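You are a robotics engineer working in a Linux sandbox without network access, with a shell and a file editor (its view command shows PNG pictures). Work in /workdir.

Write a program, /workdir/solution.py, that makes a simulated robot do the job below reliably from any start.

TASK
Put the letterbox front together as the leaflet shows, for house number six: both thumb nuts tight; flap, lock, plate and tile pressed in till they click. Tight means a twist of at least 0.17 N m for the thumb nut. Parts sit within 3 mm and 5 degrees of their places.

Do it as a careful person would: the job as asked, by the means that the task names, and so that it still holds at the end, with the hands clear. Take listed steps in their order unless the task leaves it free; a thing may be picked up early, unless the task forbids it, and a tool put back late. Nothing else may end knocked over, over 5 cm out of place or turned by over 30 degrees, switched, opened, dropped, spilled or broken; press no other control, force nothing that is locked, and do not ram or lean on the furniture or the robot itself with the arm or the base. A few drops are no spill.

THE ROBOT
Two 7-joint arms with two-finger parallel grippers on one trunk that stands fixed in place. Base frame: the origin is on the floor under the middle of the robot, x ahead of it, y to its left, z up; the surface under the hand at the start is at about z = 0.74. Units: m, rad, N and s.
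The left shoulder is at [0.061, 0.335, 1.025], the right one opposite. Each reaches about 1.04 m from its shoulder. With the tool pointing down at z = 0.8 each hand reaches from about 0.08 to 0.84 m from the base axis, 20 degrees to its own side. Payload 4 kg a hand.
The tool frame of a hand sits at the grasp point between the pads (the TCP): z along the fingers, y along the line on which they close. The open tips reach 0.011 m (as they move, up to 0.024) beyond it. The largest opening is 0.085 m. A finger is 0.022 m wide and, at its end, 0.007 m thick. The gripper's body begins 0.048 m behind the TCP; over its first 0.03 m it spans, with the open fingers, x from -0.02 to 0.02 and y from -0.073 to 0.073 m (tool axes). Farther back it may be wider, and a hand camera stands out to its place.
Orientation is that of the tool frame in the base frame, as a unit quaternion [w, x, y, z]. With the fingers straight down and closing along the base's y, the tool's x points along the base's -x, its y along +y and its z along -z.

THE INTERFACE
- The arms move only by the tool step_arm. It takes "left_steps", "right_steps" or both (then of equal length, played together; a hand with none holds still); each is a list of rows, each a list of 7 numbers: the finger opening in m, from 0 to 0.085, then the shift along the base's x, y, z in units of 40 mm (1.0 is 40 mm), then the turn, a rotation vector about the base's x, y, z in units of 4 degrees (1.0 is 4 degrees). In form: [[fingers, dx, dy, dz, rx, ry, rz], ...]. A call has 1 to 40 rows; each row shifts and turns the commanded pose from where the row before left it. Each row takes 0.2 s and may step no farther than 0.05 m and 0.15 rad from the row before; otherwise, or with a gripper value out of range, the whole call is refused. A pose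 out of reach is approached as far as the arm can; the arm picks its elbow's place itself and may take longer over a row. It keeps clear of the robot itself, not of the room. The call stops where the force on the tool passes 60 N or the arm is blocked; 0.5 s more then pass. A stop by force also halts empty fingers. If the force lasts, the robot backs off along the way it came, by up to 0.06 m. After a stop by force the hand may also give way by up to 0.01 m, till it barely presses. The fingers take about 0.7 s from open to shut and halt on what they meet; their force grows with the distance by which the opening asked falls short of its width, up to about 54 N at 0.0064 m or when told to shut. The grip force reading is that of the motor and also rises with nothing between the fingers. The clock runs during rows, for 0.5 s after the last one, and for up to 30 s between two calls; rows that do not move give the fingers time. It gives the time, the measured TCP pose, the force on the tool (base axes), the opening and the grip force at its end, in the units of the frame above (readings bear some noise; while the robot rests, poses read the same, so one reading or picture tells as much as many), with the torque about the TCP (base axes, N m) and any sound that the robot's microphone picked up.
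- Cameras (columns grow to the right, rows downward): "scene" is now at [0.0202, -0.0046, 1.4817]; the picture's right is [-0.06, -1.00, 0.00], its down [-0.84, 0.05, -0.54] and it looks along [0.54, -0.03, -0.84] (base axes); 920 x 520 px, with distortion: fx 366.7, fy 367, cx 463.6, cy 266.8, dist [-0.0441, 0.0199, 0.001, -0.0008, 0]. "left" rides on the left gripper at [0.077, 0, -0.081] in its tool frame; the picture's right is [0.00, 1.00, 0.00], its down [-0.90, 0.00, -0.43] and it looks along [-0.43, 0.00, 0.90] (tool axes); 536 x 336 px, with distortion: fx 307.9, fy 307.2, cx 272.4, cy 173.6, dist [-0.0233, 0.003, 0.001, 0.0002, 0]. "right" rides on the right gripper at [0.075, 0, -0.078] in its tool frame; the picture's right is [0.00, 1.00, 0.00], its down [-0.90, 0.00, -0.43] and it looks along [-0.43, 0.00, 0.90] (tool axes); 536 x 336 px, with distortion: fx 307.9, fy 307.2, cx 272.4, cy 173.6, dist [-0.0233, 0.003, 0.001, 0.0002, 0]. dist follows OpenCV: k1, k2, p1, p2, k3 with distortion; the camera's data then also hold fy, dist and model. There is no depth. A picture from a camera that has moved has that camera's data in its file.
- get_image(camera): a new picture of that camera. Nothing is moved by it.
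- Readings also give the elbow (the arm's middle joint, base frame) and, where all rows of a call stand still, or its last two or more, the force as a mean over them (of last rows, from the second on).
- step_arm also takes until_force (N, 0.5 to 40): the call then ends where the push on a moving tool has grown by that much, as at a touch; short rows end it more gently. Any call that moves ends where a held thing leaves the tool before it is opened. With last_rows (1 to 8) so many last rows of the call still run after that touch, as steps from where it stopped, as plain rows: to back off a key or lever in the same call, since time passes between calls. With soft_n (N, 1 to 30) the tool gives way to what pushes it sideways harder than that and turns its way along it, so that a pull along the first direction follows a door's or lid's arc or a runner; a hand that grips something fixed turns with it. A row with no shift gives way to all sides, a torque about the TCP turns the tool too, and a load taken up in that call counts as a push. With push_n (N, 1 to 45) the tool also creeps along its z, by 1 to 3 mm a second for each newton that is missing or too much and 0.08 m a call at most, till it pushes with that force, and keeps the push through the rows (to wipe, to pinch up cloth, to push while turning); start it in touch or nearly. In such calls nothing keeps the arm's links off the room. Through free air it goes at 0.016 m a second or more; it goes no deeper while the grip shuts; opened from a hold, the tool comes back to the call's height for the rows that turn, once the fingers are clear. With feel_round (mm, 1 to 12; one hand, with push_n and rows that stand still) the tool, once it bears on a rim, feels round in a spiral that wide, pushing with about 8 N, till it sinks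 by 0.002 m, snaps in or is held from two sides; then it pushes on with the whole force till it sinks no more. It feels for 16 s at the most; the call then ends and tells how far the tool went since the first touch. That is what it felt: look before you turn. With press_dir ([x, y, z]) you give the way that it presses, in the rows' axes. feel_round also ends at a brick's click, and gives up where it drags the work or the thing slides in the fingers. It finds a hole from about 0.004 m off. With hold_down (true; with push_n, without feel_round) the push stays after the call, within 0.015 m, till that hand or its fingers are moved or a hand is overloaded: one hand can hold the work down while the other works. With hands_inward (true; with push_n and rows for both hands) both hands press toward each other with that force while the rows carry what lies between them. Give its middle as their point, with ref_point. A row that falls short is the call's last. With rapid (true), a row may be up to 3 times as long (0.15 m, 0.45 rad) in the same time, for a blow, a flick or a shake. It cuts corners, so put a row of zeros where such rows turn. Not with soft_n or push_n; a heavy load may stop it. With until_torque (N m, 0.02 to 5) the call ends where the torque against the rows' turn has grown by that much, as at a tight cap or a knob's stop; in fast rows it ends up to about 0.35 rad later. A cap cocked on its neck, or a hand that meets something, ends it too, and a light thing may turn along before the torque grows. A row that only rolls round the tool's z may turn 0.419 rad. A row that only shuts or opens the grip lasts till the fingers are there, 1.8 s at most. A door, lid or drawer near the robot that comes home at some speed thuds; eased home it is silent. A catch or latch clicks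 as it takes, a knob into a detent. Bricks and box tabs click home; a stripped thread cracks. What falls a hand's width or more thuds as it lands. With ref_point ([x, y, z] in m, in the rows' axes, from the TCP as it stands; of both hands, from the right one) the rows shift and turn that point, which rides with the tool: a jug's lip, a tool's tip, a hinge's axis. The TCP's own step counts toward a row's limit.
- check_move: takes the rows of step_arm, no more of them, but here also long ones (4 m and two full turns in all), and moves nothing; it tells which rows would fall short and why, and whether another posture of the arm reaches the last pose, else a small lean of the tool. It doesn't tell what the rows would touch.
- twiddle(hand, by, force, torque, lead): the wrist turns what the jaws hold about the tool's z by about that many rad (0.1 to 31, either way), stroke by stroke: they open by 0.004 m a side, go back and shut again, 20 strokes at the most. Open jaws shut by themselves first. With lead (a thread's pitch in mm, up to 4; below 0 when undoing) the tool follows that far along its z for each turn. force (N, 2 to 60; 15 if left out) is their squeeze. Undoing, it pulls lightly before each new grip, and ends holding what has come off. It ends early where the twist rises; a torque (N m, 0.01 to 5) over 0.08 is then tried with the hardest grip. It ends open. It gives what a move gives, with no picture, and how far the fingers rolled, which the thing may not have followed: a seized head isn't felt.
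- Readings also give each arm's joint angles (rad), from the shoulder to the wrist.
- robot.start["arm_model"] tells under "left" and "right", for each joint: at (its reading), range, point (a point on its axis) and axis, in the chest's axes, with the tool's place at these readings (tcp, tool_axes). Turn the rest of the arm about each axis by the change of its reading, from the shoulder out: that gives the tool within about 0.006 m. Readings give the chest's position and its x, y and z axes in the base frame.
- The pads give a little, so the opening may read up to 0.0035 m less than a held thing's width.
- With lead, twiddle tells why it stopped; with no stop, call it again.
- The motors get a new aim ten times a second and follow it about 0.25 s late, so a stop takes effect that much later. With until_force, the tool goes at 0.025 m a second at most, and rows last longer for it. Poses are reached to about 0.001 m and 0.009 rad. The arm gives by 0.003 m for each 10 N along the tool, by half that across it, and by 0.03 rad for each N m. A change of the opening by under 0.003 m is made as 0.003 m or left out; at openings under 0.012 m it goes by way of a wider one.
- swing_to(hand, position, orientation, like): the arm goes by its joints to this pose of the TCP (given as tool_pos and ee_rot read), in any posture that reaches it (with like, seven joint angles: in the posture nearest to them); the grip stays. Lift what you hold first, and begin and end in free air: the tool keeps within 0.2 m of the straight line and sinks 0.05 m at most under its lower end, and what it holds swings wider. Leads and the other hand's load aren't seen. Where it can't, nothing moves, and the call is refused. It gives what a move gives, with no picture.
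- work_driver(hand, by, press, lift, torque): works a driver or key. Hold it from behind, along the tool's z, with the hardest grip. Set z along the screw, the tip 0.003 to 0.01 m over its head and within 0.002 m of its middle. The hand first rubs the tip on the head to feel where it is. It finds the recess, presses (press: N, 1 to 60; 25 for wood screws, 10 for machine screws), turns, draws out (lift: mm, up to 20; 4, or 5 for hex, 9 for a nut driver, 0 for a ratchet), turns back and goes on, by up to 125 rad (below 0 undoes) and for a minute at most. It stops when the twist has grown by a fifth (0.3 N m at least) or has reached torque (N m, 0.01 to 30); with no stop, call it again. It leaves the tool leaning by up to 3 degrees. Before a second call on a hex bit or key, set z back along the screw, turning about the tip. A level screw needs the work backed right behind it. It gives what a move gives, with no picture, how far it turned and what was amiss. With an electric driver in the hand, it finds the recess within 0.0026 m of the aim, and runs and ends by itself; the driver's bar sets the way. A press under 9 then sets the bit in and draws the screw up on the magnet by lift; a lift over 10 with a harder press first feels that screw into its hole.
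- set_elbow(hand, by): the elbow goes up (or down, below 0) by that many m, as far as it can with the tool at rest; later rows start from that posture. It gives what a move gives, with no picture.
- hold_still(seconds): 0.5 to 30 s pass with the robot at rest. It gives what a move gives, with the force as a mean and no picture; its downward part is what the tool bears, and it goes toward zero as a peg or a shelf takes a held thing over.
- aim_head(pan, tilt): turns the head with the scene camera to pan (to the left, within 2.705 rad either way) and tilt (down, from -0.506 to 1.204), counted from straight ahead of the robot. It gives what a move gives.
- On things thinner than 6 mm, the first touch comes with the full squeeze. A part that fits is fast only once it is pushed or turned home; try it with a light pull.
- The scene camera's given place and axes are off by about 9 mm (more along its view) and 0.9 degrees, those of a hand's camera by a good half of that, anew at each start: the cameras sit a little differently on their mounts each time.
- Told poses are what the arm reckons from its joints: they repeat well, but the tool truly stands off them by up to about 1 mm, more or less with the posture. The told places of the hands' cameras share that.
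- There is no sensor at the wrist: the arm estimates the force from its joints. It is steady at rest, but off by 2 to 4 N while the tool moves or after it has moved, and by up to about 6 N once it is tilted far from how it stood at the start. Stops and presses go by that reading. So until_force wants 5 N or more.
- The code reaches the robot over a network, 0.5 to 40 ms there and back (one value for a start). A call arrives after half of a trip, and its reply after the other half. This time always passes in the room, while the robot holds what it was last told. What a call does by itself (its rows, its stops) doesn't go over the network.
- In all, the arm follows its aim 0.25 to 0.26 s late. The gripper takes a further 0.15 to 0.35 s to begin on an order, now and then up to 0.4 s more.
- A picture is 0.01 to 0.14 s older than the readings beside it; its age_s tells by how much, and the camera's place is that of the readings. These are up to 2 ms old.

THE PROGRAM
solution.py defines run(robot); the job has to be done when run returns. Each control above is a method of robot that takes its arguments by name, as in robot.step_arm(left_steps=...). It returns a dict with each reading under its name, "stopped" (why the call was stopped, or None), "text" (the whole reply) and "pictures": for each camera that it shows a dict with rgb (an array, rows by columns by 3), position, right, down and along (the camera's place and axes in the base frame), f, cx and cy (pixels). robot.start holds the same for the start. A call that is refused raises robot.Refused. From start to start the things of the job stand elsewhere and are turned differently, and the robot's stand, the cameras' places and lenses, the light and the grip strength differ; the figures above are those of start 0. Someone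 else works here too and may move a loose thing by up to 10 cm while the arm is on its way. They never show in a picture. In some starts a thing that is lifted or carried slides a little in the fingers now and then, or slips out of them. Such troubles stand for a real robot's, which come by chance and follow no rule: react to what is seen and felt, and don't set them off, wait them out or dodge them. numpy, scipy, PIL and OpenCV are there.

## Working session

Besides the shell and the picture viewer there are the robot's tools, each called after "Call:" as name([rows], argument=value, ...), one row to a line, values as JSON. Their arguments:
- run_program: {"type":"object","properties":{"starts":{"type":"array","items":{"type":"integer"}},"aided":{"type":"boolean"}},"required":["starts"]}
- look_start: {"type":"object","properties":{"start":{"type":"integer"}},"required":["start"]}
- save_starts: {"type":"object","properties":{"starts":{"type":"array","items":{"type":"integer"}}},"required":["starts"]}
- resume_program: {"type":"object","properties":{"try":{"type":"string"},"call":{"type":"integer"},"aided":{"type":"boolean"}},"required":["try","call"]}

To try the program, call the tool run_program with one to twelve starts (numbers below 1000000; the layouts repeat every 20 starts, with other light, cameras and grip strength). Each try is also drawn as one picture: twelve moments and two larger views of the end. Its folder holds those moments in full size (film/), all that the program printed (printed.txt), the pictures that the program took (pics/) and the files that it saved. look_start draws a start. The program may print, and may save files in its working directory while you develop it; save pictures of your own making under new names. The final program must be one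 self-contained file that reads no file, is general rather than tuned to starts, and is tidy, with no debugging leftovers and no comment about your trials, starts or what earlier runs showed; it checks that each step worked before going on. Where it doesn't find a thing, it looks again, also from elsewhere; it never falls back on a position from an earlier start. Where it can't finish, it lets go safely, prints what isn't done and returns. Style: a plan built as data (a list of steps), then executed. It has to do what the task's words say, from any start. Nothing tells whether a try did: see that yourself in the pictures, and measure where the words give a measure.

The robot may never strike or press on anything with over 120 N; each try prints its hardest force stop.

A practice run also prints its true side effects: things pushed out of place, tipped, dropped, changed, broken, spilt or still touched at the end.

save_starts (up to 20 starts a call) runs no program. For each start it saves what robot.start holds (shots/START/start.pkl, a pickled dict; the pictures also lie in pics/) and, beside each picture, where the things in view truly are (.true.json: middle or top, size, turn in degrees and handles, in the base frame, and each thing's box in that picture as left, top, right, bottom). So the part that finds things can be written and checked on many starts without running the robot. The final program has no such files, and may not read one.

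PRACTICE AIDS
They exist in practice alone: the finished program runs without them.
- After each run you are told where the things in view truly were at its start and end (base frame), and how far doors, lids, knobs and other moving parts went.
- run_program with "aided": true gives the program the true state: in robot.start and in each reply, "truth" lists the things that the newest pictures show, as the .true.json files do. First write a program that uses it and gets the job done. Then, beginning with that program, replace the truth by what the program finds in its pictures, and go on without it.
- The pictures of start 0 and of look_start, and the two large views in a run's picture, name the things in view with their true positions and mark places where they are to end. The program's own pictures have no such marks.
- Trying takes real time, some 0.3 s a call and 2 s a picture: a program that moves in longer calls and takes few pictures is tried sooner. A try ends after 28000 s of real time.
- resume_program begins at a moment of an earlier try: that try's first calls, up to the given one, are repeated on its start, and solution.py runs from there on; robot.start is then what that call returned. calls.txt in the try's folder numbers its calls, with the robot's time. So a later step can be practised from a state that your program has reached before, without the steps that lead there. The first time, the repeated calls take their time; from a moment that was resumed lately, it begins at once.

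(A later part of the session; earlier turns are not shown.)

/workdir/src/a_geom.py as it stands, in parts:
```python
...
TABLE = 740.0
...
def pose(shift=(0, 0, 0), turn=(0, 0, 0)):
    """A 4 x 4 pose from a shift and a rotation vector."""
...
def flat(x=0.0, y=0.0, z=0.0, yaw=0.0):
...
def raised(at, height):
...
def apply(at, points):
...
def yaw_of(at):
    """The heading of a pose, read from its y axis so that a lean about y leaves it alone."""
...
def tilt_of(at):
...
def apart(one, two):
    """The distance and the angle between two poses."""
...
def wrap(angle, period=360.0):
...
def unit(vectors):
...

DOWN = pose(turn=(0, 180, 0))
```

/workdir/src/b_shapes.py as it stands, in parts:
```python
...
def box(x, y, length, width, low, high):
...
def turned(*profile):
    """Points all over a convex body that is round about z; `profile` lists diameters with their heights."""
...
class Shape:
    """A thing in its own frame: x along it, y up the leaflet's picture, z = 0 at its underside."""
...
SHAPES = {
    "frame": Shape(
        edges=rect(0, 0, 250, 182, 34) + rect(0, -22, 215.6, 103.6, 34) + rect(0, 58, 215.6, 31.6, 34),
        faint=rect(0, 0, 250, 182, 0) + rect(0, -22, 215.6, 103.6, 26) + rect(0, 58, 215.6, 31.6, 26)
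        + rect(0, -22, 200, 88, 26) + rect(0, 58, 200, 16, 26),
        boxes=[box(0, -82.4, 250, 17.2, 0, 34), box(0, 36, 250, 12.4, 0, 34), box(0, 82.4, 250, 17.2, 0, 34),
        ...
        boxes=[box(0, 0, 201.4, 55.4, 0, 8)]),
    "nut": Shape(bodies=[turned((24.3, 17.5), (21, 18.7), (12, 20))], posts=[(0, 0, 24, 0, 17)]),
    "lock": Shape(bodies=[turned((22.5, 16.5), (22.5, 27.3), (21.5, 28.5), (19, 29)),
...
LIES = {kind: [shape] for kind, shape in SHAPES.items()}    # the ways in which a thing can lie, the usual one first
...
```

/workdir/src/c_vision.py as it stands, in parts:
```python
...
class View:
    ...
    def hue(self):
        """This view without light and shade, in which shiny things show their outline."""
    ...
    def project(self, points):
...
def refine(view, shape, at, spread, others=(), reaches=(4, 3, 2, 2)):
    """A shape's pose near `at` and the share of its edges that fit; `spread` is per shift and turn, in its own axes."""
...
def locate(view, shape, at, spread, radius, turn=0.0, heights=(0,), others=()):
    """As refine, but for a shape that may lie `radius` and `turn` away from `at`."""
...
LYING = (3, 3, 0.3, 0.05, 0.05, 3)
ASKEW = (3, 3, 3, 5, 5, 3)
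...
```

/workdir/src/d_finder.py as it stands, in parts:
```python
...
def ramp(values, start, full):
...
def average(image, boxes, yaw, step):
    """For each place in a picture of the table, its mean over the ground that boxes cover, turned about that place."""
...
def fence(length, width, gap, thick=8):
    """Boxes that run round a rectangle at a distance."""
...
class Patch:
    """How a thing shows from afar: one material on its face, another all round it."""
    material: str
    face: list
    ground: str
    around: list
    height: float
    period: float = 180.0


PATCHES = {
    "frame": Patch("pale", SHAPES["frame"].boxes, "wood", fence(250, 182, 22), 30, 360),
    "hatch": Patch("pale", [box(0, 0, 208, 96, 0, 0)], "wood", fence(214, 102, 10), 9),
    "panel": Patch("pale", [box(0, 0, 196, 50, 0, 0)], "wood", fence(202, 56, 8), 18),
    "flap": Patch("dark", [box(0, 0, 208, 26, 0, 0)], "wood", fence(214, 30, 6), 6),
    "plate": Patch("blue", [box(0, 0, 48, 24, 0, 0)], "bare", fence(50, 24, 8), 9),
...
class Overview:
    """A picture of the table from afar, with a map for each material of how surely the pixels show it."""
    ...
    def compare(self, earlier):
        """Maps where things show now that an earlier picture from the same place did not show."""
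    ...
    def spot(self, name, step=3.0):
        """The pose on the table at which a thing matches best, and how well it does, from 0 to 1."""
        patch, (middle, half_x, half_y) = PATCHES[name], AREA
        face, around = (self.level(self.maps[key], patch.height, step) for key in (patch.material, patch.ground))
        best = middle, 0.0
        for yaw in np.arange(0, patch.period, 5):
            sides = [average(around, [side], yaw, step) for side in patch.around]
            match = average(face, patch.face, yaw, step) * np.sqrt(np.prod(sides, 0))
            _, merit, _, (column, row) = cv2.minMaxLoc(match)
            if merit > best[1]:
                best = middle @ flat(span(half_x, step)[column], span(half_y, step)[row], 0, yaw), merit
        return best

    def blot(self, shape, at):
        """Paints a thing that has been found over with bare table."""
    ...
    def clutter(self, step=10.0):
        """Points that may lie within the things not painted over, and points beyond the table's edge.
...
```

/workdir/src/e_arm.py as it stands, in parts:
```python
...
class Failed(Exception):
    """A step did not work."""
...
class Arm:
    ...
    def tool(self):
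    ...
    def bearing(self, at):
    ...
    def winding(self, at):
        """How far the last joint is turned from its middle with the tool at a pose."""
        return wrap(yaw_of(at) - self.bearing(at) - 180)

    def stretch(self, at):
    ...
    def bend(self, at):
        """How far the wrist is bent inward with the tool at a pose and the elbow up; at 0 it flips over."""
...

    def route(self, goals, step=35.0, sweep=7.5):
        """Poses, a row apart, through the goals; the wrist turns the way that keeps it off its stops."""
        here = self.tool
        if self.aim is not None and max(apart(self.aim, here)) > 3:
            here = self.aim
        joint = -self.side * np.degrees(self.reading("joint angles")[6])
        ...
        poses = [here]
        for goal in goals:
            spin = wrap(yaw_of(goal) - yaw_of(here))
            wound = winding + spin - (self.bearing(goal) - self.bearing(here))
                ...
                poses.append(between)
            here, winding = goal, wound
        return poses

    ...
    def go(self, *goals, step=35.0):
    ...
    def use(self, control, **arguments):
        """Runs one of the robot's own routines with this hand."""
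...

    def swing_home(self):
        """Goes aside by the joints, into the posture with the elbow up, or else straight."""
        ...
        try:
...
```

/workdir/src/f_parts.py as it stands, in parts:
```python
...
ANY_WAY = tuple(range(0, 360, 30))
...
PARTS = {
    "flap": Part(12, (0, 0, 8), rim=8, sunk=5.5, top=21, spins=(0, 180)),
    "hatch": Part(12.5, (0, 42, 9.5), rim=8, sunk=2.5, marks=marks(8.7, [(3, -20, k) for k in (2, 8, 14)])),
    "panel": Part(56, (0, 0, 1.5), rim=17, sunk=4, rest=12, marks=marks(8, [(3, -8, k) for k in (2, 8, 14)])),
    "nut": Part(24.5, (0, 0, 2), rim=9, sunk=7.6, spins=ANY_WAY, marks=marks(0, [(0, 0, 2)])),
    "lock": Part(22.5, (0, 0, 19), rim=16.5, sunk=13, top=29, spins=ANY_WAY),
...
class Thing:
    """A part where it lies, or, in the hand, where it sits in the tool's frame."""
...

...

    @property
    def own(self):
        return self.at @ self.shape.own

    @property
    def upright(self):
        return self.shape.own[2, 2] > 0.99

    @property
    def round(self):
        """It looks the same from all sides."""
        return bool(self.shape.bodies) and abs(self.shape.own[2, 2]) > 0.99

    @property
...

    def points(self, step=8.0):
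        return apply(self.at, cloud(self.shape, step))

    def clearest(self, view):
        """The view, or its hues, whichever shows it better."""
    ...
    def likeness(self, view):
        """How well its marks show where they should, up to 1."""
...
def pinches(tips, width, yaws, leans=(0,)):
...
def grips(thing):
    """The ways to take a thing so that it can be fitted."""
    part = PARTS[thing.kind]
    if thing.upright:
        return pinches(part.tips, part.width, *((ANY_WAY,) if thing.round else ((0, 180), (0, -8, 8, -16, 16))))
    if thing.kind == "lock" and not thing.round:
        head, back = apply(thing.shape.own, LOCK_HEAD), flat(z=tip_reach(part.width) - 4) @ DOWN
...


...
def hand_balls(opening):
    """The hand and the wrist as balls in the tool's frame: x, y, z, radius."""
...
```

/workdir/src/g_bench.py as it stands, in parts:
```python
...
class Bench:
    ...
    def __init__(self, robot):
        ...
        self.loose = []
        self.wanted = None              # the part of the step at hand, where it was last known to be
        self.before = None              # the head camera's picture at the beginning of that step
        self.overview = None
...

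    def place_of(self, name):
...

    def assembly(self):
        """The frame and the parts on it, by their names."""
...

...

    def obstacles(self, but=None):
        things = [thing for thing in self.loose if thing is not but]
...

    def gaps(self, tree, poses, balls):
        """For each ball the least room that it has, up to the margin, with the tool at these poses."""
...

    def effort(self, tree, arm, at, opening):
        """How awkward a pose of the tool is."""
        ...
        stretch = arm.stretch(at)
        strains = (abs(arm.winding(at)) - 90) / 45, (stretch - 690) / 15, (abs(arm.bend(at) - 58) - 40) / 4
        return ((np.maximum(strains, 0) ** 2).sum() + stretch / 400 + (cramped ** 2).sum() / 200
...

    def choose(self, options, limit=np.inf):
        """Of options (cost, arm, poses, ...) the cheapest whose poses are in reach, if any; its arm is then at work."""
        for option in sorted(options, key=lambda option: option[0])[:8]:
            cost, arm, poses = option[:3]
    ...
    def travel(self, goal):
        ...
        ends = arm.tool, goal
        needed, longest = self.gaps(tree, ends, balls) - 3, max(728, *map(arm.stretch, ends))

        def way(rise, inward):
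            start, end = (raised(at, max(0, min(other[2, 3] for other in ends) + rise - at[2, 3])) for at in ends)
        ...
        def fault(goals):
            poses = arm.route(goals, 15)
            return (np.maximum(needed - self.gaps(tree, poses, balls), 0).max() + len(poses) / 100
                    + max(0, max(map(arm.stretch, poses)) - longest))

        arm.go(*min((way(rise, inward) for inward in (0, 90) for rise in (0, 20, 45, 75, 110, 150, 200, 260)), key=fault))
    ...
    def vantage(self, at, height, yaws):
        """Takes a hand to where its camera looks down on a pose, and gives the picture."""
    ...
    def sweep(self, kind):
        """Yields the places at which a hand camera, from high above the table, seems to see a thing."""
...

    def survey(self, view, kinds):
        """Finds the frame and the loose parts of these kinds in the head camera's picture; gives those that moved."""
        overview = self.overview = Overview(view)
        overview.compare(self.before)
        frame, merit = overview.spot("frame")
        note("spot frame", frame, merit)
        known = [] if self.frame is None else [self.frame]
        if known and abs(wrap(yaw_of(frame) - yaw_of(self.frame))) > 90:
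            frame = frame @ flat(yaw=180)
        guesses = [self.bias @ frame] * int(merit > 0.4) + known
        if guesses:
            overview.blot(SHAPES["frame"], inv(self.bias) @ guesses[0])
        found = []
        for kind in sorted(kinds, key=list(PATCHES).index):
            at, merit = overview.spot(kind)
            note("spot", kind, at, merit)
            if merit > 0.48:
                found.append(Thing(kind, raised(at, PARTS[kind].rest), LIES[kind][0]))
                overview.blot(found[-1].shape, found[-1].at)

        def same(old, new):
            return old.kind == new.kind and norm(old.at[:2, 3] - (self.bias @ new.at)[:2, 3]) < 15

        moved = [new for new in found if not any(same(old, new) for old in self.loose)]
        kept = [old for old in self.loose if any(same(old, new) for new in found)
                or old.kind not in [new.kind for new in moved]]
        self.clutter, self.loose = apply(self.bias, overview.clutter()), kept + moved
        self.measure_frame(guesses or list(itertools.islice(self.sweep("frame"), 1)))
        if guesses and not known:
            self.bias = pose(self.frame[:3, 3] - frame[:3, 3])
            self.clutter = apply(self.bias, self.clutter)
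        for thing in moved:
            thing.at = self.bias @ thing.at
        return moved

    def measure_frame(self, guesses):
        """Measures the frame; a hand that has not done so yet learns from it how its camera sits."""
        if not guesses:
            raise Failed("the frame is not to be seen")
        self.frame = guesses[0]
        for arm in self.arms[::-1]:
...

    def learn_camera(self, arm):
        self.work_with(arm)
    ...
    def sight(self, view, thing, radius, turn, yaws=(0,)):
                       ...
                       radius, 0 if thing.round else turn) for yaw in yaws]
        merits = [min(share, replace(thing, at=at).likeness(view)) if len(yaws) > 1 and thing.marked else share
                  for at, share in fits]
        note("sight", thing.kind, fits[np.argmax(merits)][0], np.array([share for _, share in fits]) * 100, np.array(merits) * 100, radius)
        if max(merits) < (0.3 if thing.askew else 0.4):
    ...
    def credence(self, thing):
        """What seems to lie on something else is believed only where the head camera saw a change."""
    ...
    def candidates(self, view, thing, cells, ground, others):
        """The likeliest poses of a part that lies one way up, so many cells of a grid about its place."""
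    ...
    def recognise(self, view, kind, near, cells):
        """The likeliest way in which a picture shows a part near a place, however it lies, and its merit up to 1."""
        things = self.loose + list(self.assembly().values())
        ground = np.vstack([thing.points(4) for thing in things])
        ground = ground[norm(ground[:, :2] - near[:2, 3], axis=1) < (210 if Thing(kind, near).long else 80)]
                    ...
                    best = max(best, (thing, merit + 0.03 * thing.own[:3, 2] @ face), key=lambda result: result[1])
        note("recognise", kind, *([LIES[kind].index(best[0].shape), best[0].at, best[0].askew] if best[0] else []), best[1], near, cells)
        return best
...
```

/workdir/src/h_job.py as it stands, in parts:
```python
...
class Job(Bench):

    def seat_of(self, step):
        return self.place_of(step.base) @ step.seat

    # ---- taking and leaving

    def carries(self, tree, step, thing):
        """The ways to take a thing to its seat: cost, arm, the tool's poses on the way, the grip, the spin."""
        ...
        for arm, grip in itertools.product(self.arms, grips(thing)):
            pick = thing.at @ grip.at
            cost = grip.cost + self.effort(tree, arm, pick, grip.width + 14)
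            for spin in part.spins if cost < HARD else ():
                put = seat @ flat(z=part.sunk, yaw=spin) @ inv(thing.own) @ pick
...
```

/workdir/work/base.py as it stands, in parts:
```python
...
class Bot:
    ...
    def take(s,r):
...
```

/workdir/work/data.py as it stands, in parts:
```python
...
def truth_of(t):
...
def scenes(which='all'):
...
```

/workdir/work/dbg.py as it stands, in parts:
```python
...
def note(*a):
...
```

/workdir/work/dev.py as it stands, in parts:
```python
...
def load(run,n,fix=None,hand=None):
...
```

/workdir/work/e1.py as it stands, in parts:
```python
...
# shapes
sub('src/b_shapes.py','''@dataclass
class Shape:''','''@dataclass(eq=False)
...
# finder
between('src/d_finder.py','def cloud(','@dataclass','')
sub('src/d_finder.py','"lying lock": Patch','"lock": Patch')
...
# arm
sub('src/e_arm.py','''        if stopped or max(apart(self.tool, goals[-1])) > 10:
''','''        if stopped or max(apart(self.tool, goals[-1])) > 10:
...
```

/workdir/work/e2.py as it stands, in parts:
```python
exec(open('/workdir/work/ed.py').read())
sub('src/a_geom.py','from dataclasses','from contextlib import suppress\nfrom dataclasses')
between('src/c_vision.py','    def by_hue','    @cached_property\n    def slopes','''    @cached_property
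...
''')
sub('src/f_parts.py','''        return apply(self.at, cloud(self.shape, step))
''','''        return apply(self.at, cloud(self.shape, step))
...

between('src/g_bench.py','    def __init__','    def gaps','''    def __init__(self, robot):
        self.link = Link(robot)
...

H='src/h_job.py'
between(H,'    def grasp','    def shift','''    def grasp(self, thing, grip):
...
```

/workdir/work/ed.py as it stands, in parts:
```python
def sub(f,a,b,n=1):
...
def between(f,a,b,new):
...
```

View /workdir/work/a.png

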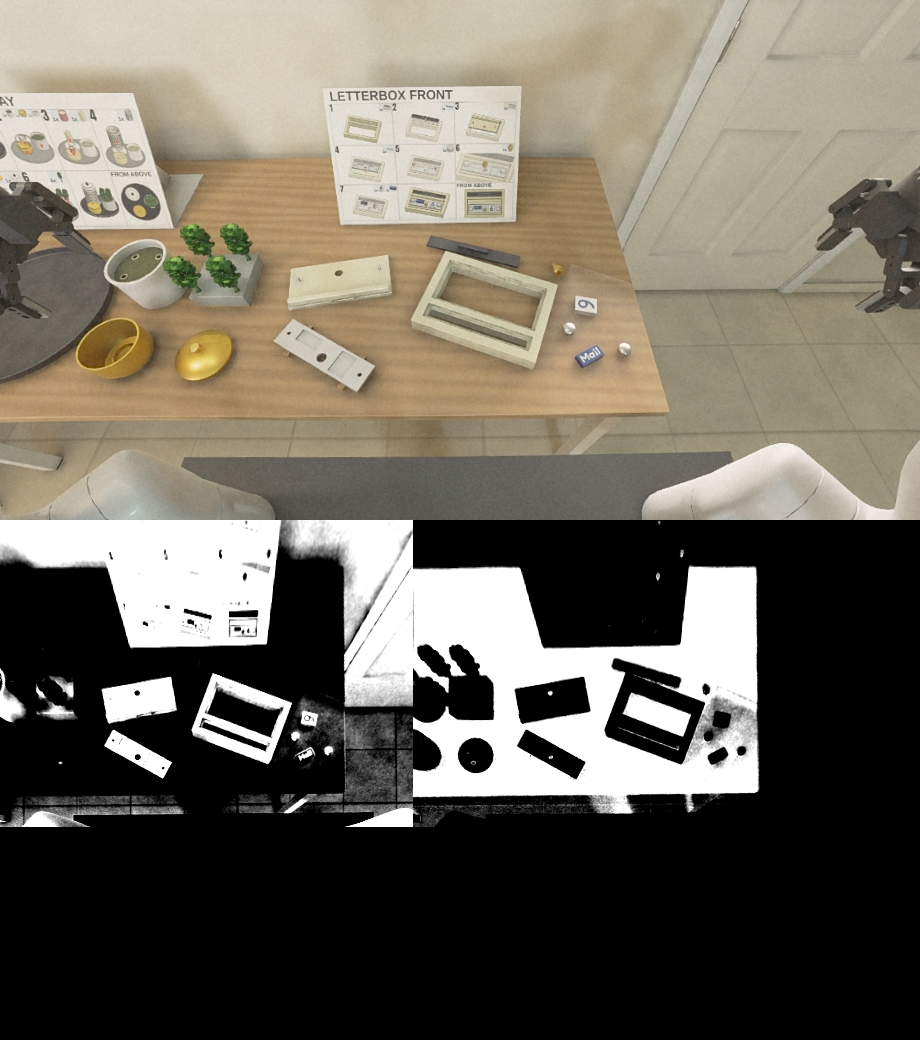

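```bash
cd /workdir && cp -r src work/src_019 && cat > work/e3.py <<'E'
exec(open('/workdir/work/ed.py').read())
# ---- geometry: swing and twist
sub('src/a_geom.py','''DOWN = pose(turn=(0, 180, 0))
''','''DOWN = pose(turn=(0, 180, 0))


def lean_of(tool):
    """The rotation vector that takes a tool from pointing straight down to where it points."""
    return unit(np.cross((0, 0, -1), tool[:3, 2])) * tilt_of(tool @ DOWN)


def twist_of(tool):
    """The heading that a tool has once its lean is taken back."""
    return yaw_of(pose(turn=-lean_of(tool)) @ tool)
''')
sub('src/e_arm.py','return wrap(yaw_of(at) - self.bearing(at) - 180)','return wrap(twist_of(at) - self.bearing(at) - 180)')
sub('src/e_arm.py','def route(self, goals, step=35.0, sweep=7.5):','def route(self, goals, step=35.0, sweep=8.0):')
between('src/e_arm.py','            spin = wrap(yaw_of(goal) - yaw_of(here))','            here, winding = goal, wound','''            lean, twist = lean_of(here), twist_of(here)
            spin = wrap(twist_of(goal) - twist)
            wound = winding + spin - (self.bearing(goal) - self.bearing(here))
            if abs(wound) > (195 if abs(spin) < 45 else 180):
                spin, wound = spin + wrap(wound) - wound, wrap(wound)
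            shift, tilt = goal[:3, 3] - here[:3, 3], lean_of(goal) - lean
            count = int(np.ceil(max(norm(shift) / step, (abs(spin) + norm(tilt)) / sweep, 1e-6)))
            poses += [pose(here[:3, 3] + shift * part, lean + tilt * part) @ flat(yaw=twist + spin * part) @ DOWN
                      for part in np.arange(1, count + 1) / count]
''')
between('src/e_arm.py','    def swing_home(self):',None,'''    def swing(self, at, bend):
        """Goes to a pose by the joints, into the posture with the elbow up and the wrist bent so far inward."""
        like = np.radians([-self.side * self.bearing(at), 17, 0, 86, 0, bend, -self.side * self.winding(at)])
        quaternion = np.roll(Rotation.from_matrix(at[:3, :3]).as_quat(), 1)
        self.use("swing_to", position=(at[:3, 3] / 1000).tolist(), orientation=quaternion.tolist(), like=like.tolist())

    def swing_home(self):
        """Goes aside into the usual posture; a wrist that is flipped over is first held straight out and flipped back."""
        with suppress(Failed):
            return self.swing(self.home, 75)
        wrist, axis = apply(self.home, (0, 0, -self.HAND)), apply(flat(yaw=self.bearing(self.home)), (0, -1, 0))
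        straight = pose(wrist, 65 * axis) @ pose(-wrist) @ self.home
        self.go(self.home, straight)
        with suppress(Failed):
            self.swing(straight, 15)
        self.go(self.home)
''')
# ---- the frame from afar
sub('src/d_finder.py','''    period: float = 180.0
''','''    period: float = 180.0
    crowded: float = 0.0    # what a side counts for when something else lies right beside it
''')
sub('src/d_finder.py','fence(250, 182, 22), 30, 360),','fence(250, 182, 22), 30, 360, 0.6),')
sub('src/d_finder.py','''            sides = [average(around, [side], yaw, step) for side in patch.around]
            match = average(face, patch.face, yaw, step) * np.sqrt(np.prod(sides, 0))
''','''            sides = np.sort([average(around, [side], yaw, step) for side in patch.around], 0)
            sides[0] += patch.crowded * (1 - sides[0])
            match = average(face, patch.face, yaw, step) * np.sqrt(sides.prod(0))
''')
E
python3 work/e3.py && cat > work/t24.py <<'E'
exec(open('/workdir/work/data.py').read())
import re
S=[]
for f in sorted(glob.glob('/workdir/runs/019*/log.txt')):
    run=f.split('/')[-2]
    ns=re.findall(r'\[(\d+)\] picture scene',open(f).read())
    for n in ns[:2]+ns[3:4]+ns[-1:]:
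        v=load(run,int(n)); S.append((run[-2:]+'/'+n,v,truth_of(v.truth)))
for name,v,t in S+scenes('parked'):
    o=Overview(v); at,m=o.spot('frame'); o.blot(SHAPES['frame'],at); o.blot(Shape(boxes=[box(0,0,250,182,0,34)]),at); at2,m2=o.spot('frame')
    print(name,'%.2f next %.2f  err %.0f yaw %.0f'%(m,m2,norm(at[:2,3]-t['frame'][0][:2,3]),wrap(yaw_of(at)-yaw_of(t['frame'][0]))) if 'frame' in t else '?',end=' | ')
E
python3 work/t24.py
```

```text
43/6 0.94 next 0.46  err 17 yaw 0 | 43/70 0.91 next 0.45  err 15 yaw 0 | 43/119 0.91 next 0.34  err 13 yaw -179 | 43/342 0.90 next 0.32  err 13 yaw 1 | 44/6 0.89 next 0.46  err 11 yaw 0 | 44/67 0.84 next 0.46  err 13 yaw 0 | 44/128 0.81 next 0.30  err 13 yaw 1 | 44/348 0.90 next 0.30  err 12 yaw 2 | 48/6 0.85 next 0.58  err 21 yaw 4 | 48/65 0.81 next 0.58  err 21 yaw 4 | 48/125 0.85 next 0.33  err 20 yaw 179 | 48/301 0.84 next 0.33  err 20 yaw -1 | 49/6 0.93 next 0.68  err 30 yaw -1 | 49/64 0.90 next 0.68  err 28 yaw -1 | 49/116 0.77 next 0.30  err 30 yaw 179 | 49/176 0.77 next 0.30  err 30 yaw 179 | 55/6 0.91 next 0.66  err 3 yaw 3 | 55/61 0.86 next 0.66  err 6 yaw 3 | 55/116 0.90 next 0.32  err 7 yaw -2 | 55/179 0.90 next 0.32  err 7 yaw -2 | 56/6 0.97 next 0.67  err 25 yaw -3 | 56/62 0.92 next 0.67  err 26 yaw -3 | 56/120 0.91 next 0.29  err 29 yaw 179 | 56/226 0.91 next 0.29  err 29 yaw 179 | 57/6 0.98 next 0.63  err 12 yaw -1 | 57/16 0.70 next 0.63  err 18 yaw 1 | 57/30 0.68 next 0.62  err 15 yaw 1 | 57/37 0.69 next 0.62  err 18 yaw 1 | 58/6 0.98 next 0.60  err 26 yaw 1 | 58/60 0.95 next 0.59  err 26 yaw 1 | 58/120 0.93 next 0.34  err 27 yaw -3 | 58/314 0.93 next 0.33  err 27 yaw 2 | 59/6 0.96 next 0.59  err 16 yaw 2 | 59/62 0.94 next 0.59  err 16 yaw 2 | 59/120 0.92 next 0.29  err 18 yaw -177 | 59/278 0.91 next 0.29  err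 17 yaw -177 | 66/6 0.86 next 0.65  err 9 yaw 0 | 66/70 0.86 next 0.65  err 7 yaw 2 | 66/203 0.89 next 0.36  err 9 yaw 178 | 66/366 0.82 next 0.36  err 7 yaw -178 | 20 0.93 next 0.54  err 16 yaw -2 | 21 0.93 next 0.66  err 13 yaw 1 | 22 0.97 next 0.63  err 10 yaw 1 | 23 0.95 next 0.46  err 19 yaw 0 | 24 0.90 next 0.45  err 33 yaw 0 | 25 0.99 next 0.67  err 19 yaw -1 | 26 0.89 next 0.64  err 13 yaw 0 | 27 0.91 next 0.54  err 15 yaw 1 | 28 0.93 next 0.56  err 18 yaw -1 | 29 0.96 next 0.68  err 20 yaw -1 | 
```

```bash
cd /workdir && cat > work/e4.py <<'E'
exec(open('/workdir/work/ed.py').read())
# ---- frame from afar
sub('src/d_finder.py','''    crowded: float = 0.0    # what a side counts for when something else lies right beside it
''','''    least: float = 0.0      # a face that is filled no more than this counts for nothing
    crowded: float = 0.0    # what a side counts for when something else lies right beside it
''')
sub('src/d_finder.py','30, 360, 0.6),','30, 360, 0.5, 0.6),')
sub('src/d_finder.py','match = average(face, patch.face, yaw, step) * np.sqrt','match = ramp(average(face, patch.face, yaw, step), patch.least, 1) * np.sqrt')
# ---- shapes
sub('src/b_shapes.py','''    "nut": Shape(bodies=[turned((24.3, 17.5)''','''    "rest": Shape(boxes=[box(-66, 0, 12, 72, 0, 12), box(0, 0, 120, 12, 0, 12), box(66, 0, 12, 72, 0, 12)]),
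    "nut": Shape(bodies=[turned((24.3, 17.5)''')
# ---- parts
sub('src/f_parts.py','rim=17, sunk=4, rest=12,','rim=17, sunk=12, rest=12,')
sub('src/f_parts.py','''    @property
    def marked(self):
        """It has marks, and they face up."""
        marks = PARTS[self.kind].marks
        return marks is not None and self.shape.own[2, 2] * (1 if marks[0, 2] else -1) > 0.99
''','''    def brassiness(self, view):
        """How well brass fills its outline and ends there, up to 1."""
        mask = np.zeros(view.rgb.shape[:2], np.uint8)
        for body in self.shape.bodies:
            cv2.fillConvexPoly(mask, cv2.convexHull(np.round(view.project(apply(self.own, body))).astype(np.int32)), 1)
        if mask.sum() < 50:
            return 0.0
        near = cv2.distanceTransform(1 - mask, cv2.DIST_L2, 3) < 0.4 * np.sqrt(mask.sum())
        yellow = view.hue.tone[near] @ (0, 1, -1)
        yellow = np.clip(yellow, *np.percentile(yellow, (25, 80)))
        return unit(yellow - yellow.mean()) @ unit(mask[near] - mask[near].mean())

    def merit(self, view, share):
        """How well a view shows it, about 1 at best, given the share of its edges that fit."""
        if self.kind == "lock":
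            return (share + self.brassiness(view)) / 2
        return share * (0.5 + self.likeness(view)) if self.marked else share
''')
sub('src/f_parts.py','''    def points(self, step=8.0):''','''    @property
    def marked(self):
        """It has marks, and they face up."""
        marks = PARTS[self.kind].marks
        return marks is not None and self.shape.own[2, 2] * (1 if marks[0, 2] else -1) > 0.99

    @property
    def rest(self):
        """The height of the rest on which it waits, if it does."""
        rest = PARTS[self.kind].rest
        return rest if abs(self.at[2, 3] - TABLE - rest) < 3 and not self.askew else 0.0

    def points(self, step=8.0):''')
sub('src/f_parts.py','''    """The ways to take a thing so that it can be fitted."""
    part = PARTS[thing.kind]
    if thing.upright:
        return pinches(part.tips, part.width, *((ANY_WAY,) if thing.round else ((0, 180), (0, -8, 8, -16, 16))))
''','''    """The ways to take a thing so that it can be fitted; on a rest, the pads cover all of its sides."""
    part = PARTS[thing.kind]
    if thing.upright:
        tips = np.subtract(part.tips, (0, 0, 0.7 * thing.rest))
        return pinches(tips, part.width, *((ANY_WAY,) if thing.round else ((0, 180), (0, -8, 8, -16, 16))))
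''')
# ---- bench
sub('src/g_bench.py','''        self.wanted = None              # the part of the step at hand, where it was last known to be
''','''        self.step = None                # the step at hand
        self.wanted = None              # its part, where that was last known to be
''')
sub('src/g_bench.py','''    def assembly(self):''','''    def seat_of(self, step):
        return self.place_of(step.base) @ step.seat

    def assembly(self):''')
sub('src/h_job.py','''    def seat_of(self, step):
        return self.place_of(step.base) @ step.seat

''','''    def begin(self, step):
        self.step, self.wanted = step, None
        self.clicks = self.link.clicks  # those heard before this step
        self.balks = 0                  # how often the fingers have failed to get round its part
        self.doubted = False            # its part seemed to be in its hole, but was not
        self.rolled = 0.0               # how far it has been screwed down

''')
between('src/g_bench.py','    def obstacles(self, but=None):','    def gaps(','''    def others(self, but):
        things = [thing for thing in self.loose if thing is not but]
        return things if but and but.kind == "frame" else things + list(self.assembly().values())

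    def ground(self, but, near, radius):
        """Points all through the known things about a place."""
        points = np.vstack([np.zeros((0, 3))] + [thing.points(4) for thing in self.others(but)])
        return points[norm(points[:, :2] - near[:2, 3], axis=1) < radius]

    def obstacles(self, but=None):
        return cKDTree(np.vstack([self.clutter] + [thing.points() for thing in self.others(but)]))

''')
sub('src/g_bench.py','strains = (abs(arm.winding(at)) - 90) / 45, (stretch - 690) / 15, (abs(arm.bend(at) - 58) - 40) / 4',
 'strains = (abs(arm.winding(at)) - 90) / 45, (abs(stretch - 490) - 200) / 15, (abs(arm.bend(at) - 58) - 40) / 4')
sub('src/g_bench.py','key=lambda option: option[0])[:8]:','key=lambda option: option[0])[:20]:')
sub('src/g_bench.py','''        needed, longest = self.gaps(tree, ends, balls) - 3, max(728, *map(arm.stretch, ends))
''','''        needed, longest = self.gaps(tree, ends, balls) - 3, max(728, *map(arm.stretch, ends))
        shortest = min(280, *map(arm.stretch, ends))
''')
sub('src/g_bench.py','''            return (np.maximum(needed - self.gaps(tree, poses, balls), 0).max() + len(poses) / 100
                    + max(0, max(map(arm.stretch, poses)) - longest))
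''','''            stretches = [arm.stretch(at) for at in poses]
            return (np.maximum(needed - self.gaps(tree, poses, balls), 0).max() + len(poses) / 100
                    + max(0, max(stretches) - longest, shortest - min(stretches)))
''')
between('src/g_bench.py','    def survey(self, view, kinds):','    def learn_camera(','''    def survey(self, view, kinds):
        """Finds the frame and the loose parts of these kinds in the head camera's picture; gives those that moved."""
        overview = Overview(view)
        seen, merit = overview.spot("frame")
        note("spot frame", seen, merit)
        guesses = [] if self.frame is None else [self.frame]
        if merit > 0.35:
            guesses.insert(0, self.bias @ seen)
            overview.blot(SHAPES["frame"], seen)
        if self.frame is None:
            self.clutter = overview.clutter()
        self.measure_frame(itertools.chain(guesses, self.sweep("frame")))
        if apart(self.frame, seen)[0] < 45:
            self.bias = pose(self.frame[:3, 3] - seen[:3, 3])

        overview = self.overview = Overview(view)
        overview.compare(self.before)
        overview.blot(SHAPES["frame"], inv(self.bias) @ self.frame)
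        found = []
        for kind in sorted(kinds, key=list(PATCHES).index):
            at, merit = overview.spot(kind)
            note("spot", kind, at, merit)
            if merit > 0.48:
                found.append(Thing(kind, self.bias @ raised(at, PARTS[kind].rest), LIES[kind][0]))
                overview.blot(found[-1].shape, raised(at, PARTS[kind].rest))

        def same(old, new):
            return old.kind == new.kind and norm(old.at[:2, 3] - new.at[:2, 3]) < 15

        moved = [new for new in found if not any(same(old, new) for old in self.loose)]
        kept = [old for old in self.loose if any(same(old, new) for new in found)
                or old.kind not in [new.kind for new in moved]]
        self.clutter, self.loose = apply(self.bias, overview.clutter()), kept + moved
        return moved

    def measure_frame(self, guesses):
        """Finds the frame at one of these poses; a hand that has not done so yet learns from it how its camera sits."""
        known = self.frame
        for guess in guesses:
            reverse = known is not None and abs(wrap(yaw_of(guess) - yaw_of(known))) > 90
            self.frame = guess @ flat(yaw=180 * reverse)
            with suppress(Failed):
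                for arm in self.arms[::-1]:
                    if arm.fix is None:
                        self.learn_camera(arm)
                at, share = locate(self.vantage(self.frame, 190, ANY_WAY), SHAPES["frame"], self.frame, LYING, 36, 6)
                note("frame", at, share)
                if share > 0.5:
                    self.frame = flat(*at[:2, 3], TABLE, yaw_of(at))
                    return
        self.frame = known
        raise Failed("the frame is not to be seen")

''')
sub('src/g_bench.py','''        merits = [min(share, replace(thing, at=at).likeness(view)) if len(yaws) > 1 and thing.marked else share
                  for at, share in fits]
''','''        merits = [replace(thing, at=at).merit(view, share) if len(yaws) > 1 else share for at, share in fits]
''')
between('src/g_bench.py','        things = self.loose + list(self.assembly().values())\n        ground','        note("recognise"','''        ground = self.ground(None, near, 210 if Thing(kind, near).long else 80)
        others = [(thing.shape, thing.at) for thing in self.others(None)]
        face = self.wanted.own[:3, 2] if self.wanted else np.array([0, 0, 1.0])
        seat, best = self.seat_of(self.step), (None, 0.0)
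        for shape in LIES[kind]:
            starts = self.candidates(view, Thing(kind, near, shape), cells, ground, others)
            if Thing(kind, near, shape).upright and apart(near, seat)[0] < 100:
                starts += [raised(seat, part * PARTS[kind].sunk) for part in (0, 0.7)]
            for at in starts:
                trials = [Thing(kind, at, shape, askew=True)]
                trials += [Thing(kind, flat(*at[:2, 3], level, yaw_of(at)), shape)
                           for level in {TABLE, TABLE + PARTS[kind].rest} if abs(at[2, 3] - level) < 6]
                for trial, yaw in itertools.product(trials, (0, 180) if shape.edges else (0,)):
                    fit, share = refine(trial.clearest(view), shape, trial.at @ flat(yaw=yaw),
                                        ASKEW if trial.askew else LYING, others, (5, 4, 3, 2, 2))
                    thing = replace(trial, at=fit)
                    merit = thing.merit(view, share) * self.credence(thing) + 0.03 * thing.own[:3, 2] @ face
                    best = max(best, (thing, merit), key=lambda result: result[1])
''')
# ---- job
between('src/h_job.py','    def carries(self','            pick = thing.at @ grip.at','''    def takes(self, tree, thing, ways):
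        """Those of the ways to grip a thing that leave the fingers room, the easiest first: cost, arm, grip."""
        def fits(grip):
            balls = hand_balls(grip.width + 14)
            return self.gaps(self.solids, [thing.at @ grip.at], balls).min() > -2

        return sorted(((grip.cost + self.effort(tree, arm, thing.at @ grip.at, grip.width + 14), arm, grip)
                       for grip in ways if fits(grip) for arm in self.arms), key=lambda take: take[0])

    def carries(self, tree, step, thing):
        """The ways to take a thing to its seat: cost, arm, the tool's poses on the way, the grip, the spin."""
        part, seat = PARTS[step.kind], self.seat_of(step)
        options = []
        for cost, arm, grip in self.takes(tree, thing, grips(thing)):
''')
sub('src/h_job.py','''            cost = grip.cost + self.effort(tree, arm, pick, grip.width + 14)
            for spin''','''            for spin''')
E
python3 work/e4.py && sed -n 1,45p src/h_job.py
```

```text
# ---------------------------------------------------------------- the job

AWKWARD, HARD = 16.0, 40.0              # efforts that are worth avoiding, and that are too great
IN_HAND = (1, 0.3, 3, 0.2, 0.5, 0.3)    # the pads let a part slide along them, hardly more


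class Job(Bench):

    def begin(self, step):
        self.step, self.wanted = step, None
        self.clicks = self.link.clicks  # those heard before this step
        self.balks = 0                  # how often the fingers have failed to get round its part
        self.doubted = False            # its part seemed to be in its hole, but was not
        self.rolled = 0.0               # how far it has been screwed down

    # ---- taking and leaving

    def takes(self, tree, thing, ways):
        """Those of the ways to grip a thing that leave the fingers room, the easiest first: cost, arm, grip."""
        def fits(grip):
            balls = hand_balls(grip.width + 14)
            return self.gaps(self.solids, [thing.at @ grip.at], balls).min() > -2

        return sorted(((grip.cost + self.effort(tree, arm, thing.at @ grip.at, grip.width + 14), arm, grip)
                       for grip in ways if fits(grip) for arm in self.arms), key=lambda take: take[0])

    def carries(self, tree, step, thing):
        """The ways to take a thing to its seat: cost, arm, the tool's poses on the way, the grip, the spin."""
        part, seat = PARTS[step.kind], self.seat_of(step)
        options = []
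        for cost, arm, grip in self.takes(tree, thing, grips(thing)):
            pick = thing.at @ grip.at
            for spin in part.spins if cost < HARD else ():
                put = seat @ flat(z=part.sunk, yaw=spin) @ inv(thing.own) @ pick
                extra = abs(arm.winding(put) - arm.winding(pick)) / 200 + (step.kind == "lock" and spin % 180 > 0)
                options.append((cost + extra + self.effort(tree, arm, put, grip.width + 8), arm,
                                [raised(pick, 30), pick, raised(put, 45), put], grip, spin))
        return options

    def grasp(self, thing, grip):
        """Shuts the fingers on a thing, after a last look from close by."""
        arm = self.arm
        arm.opening = min(85.0, grip.width + 14)
```

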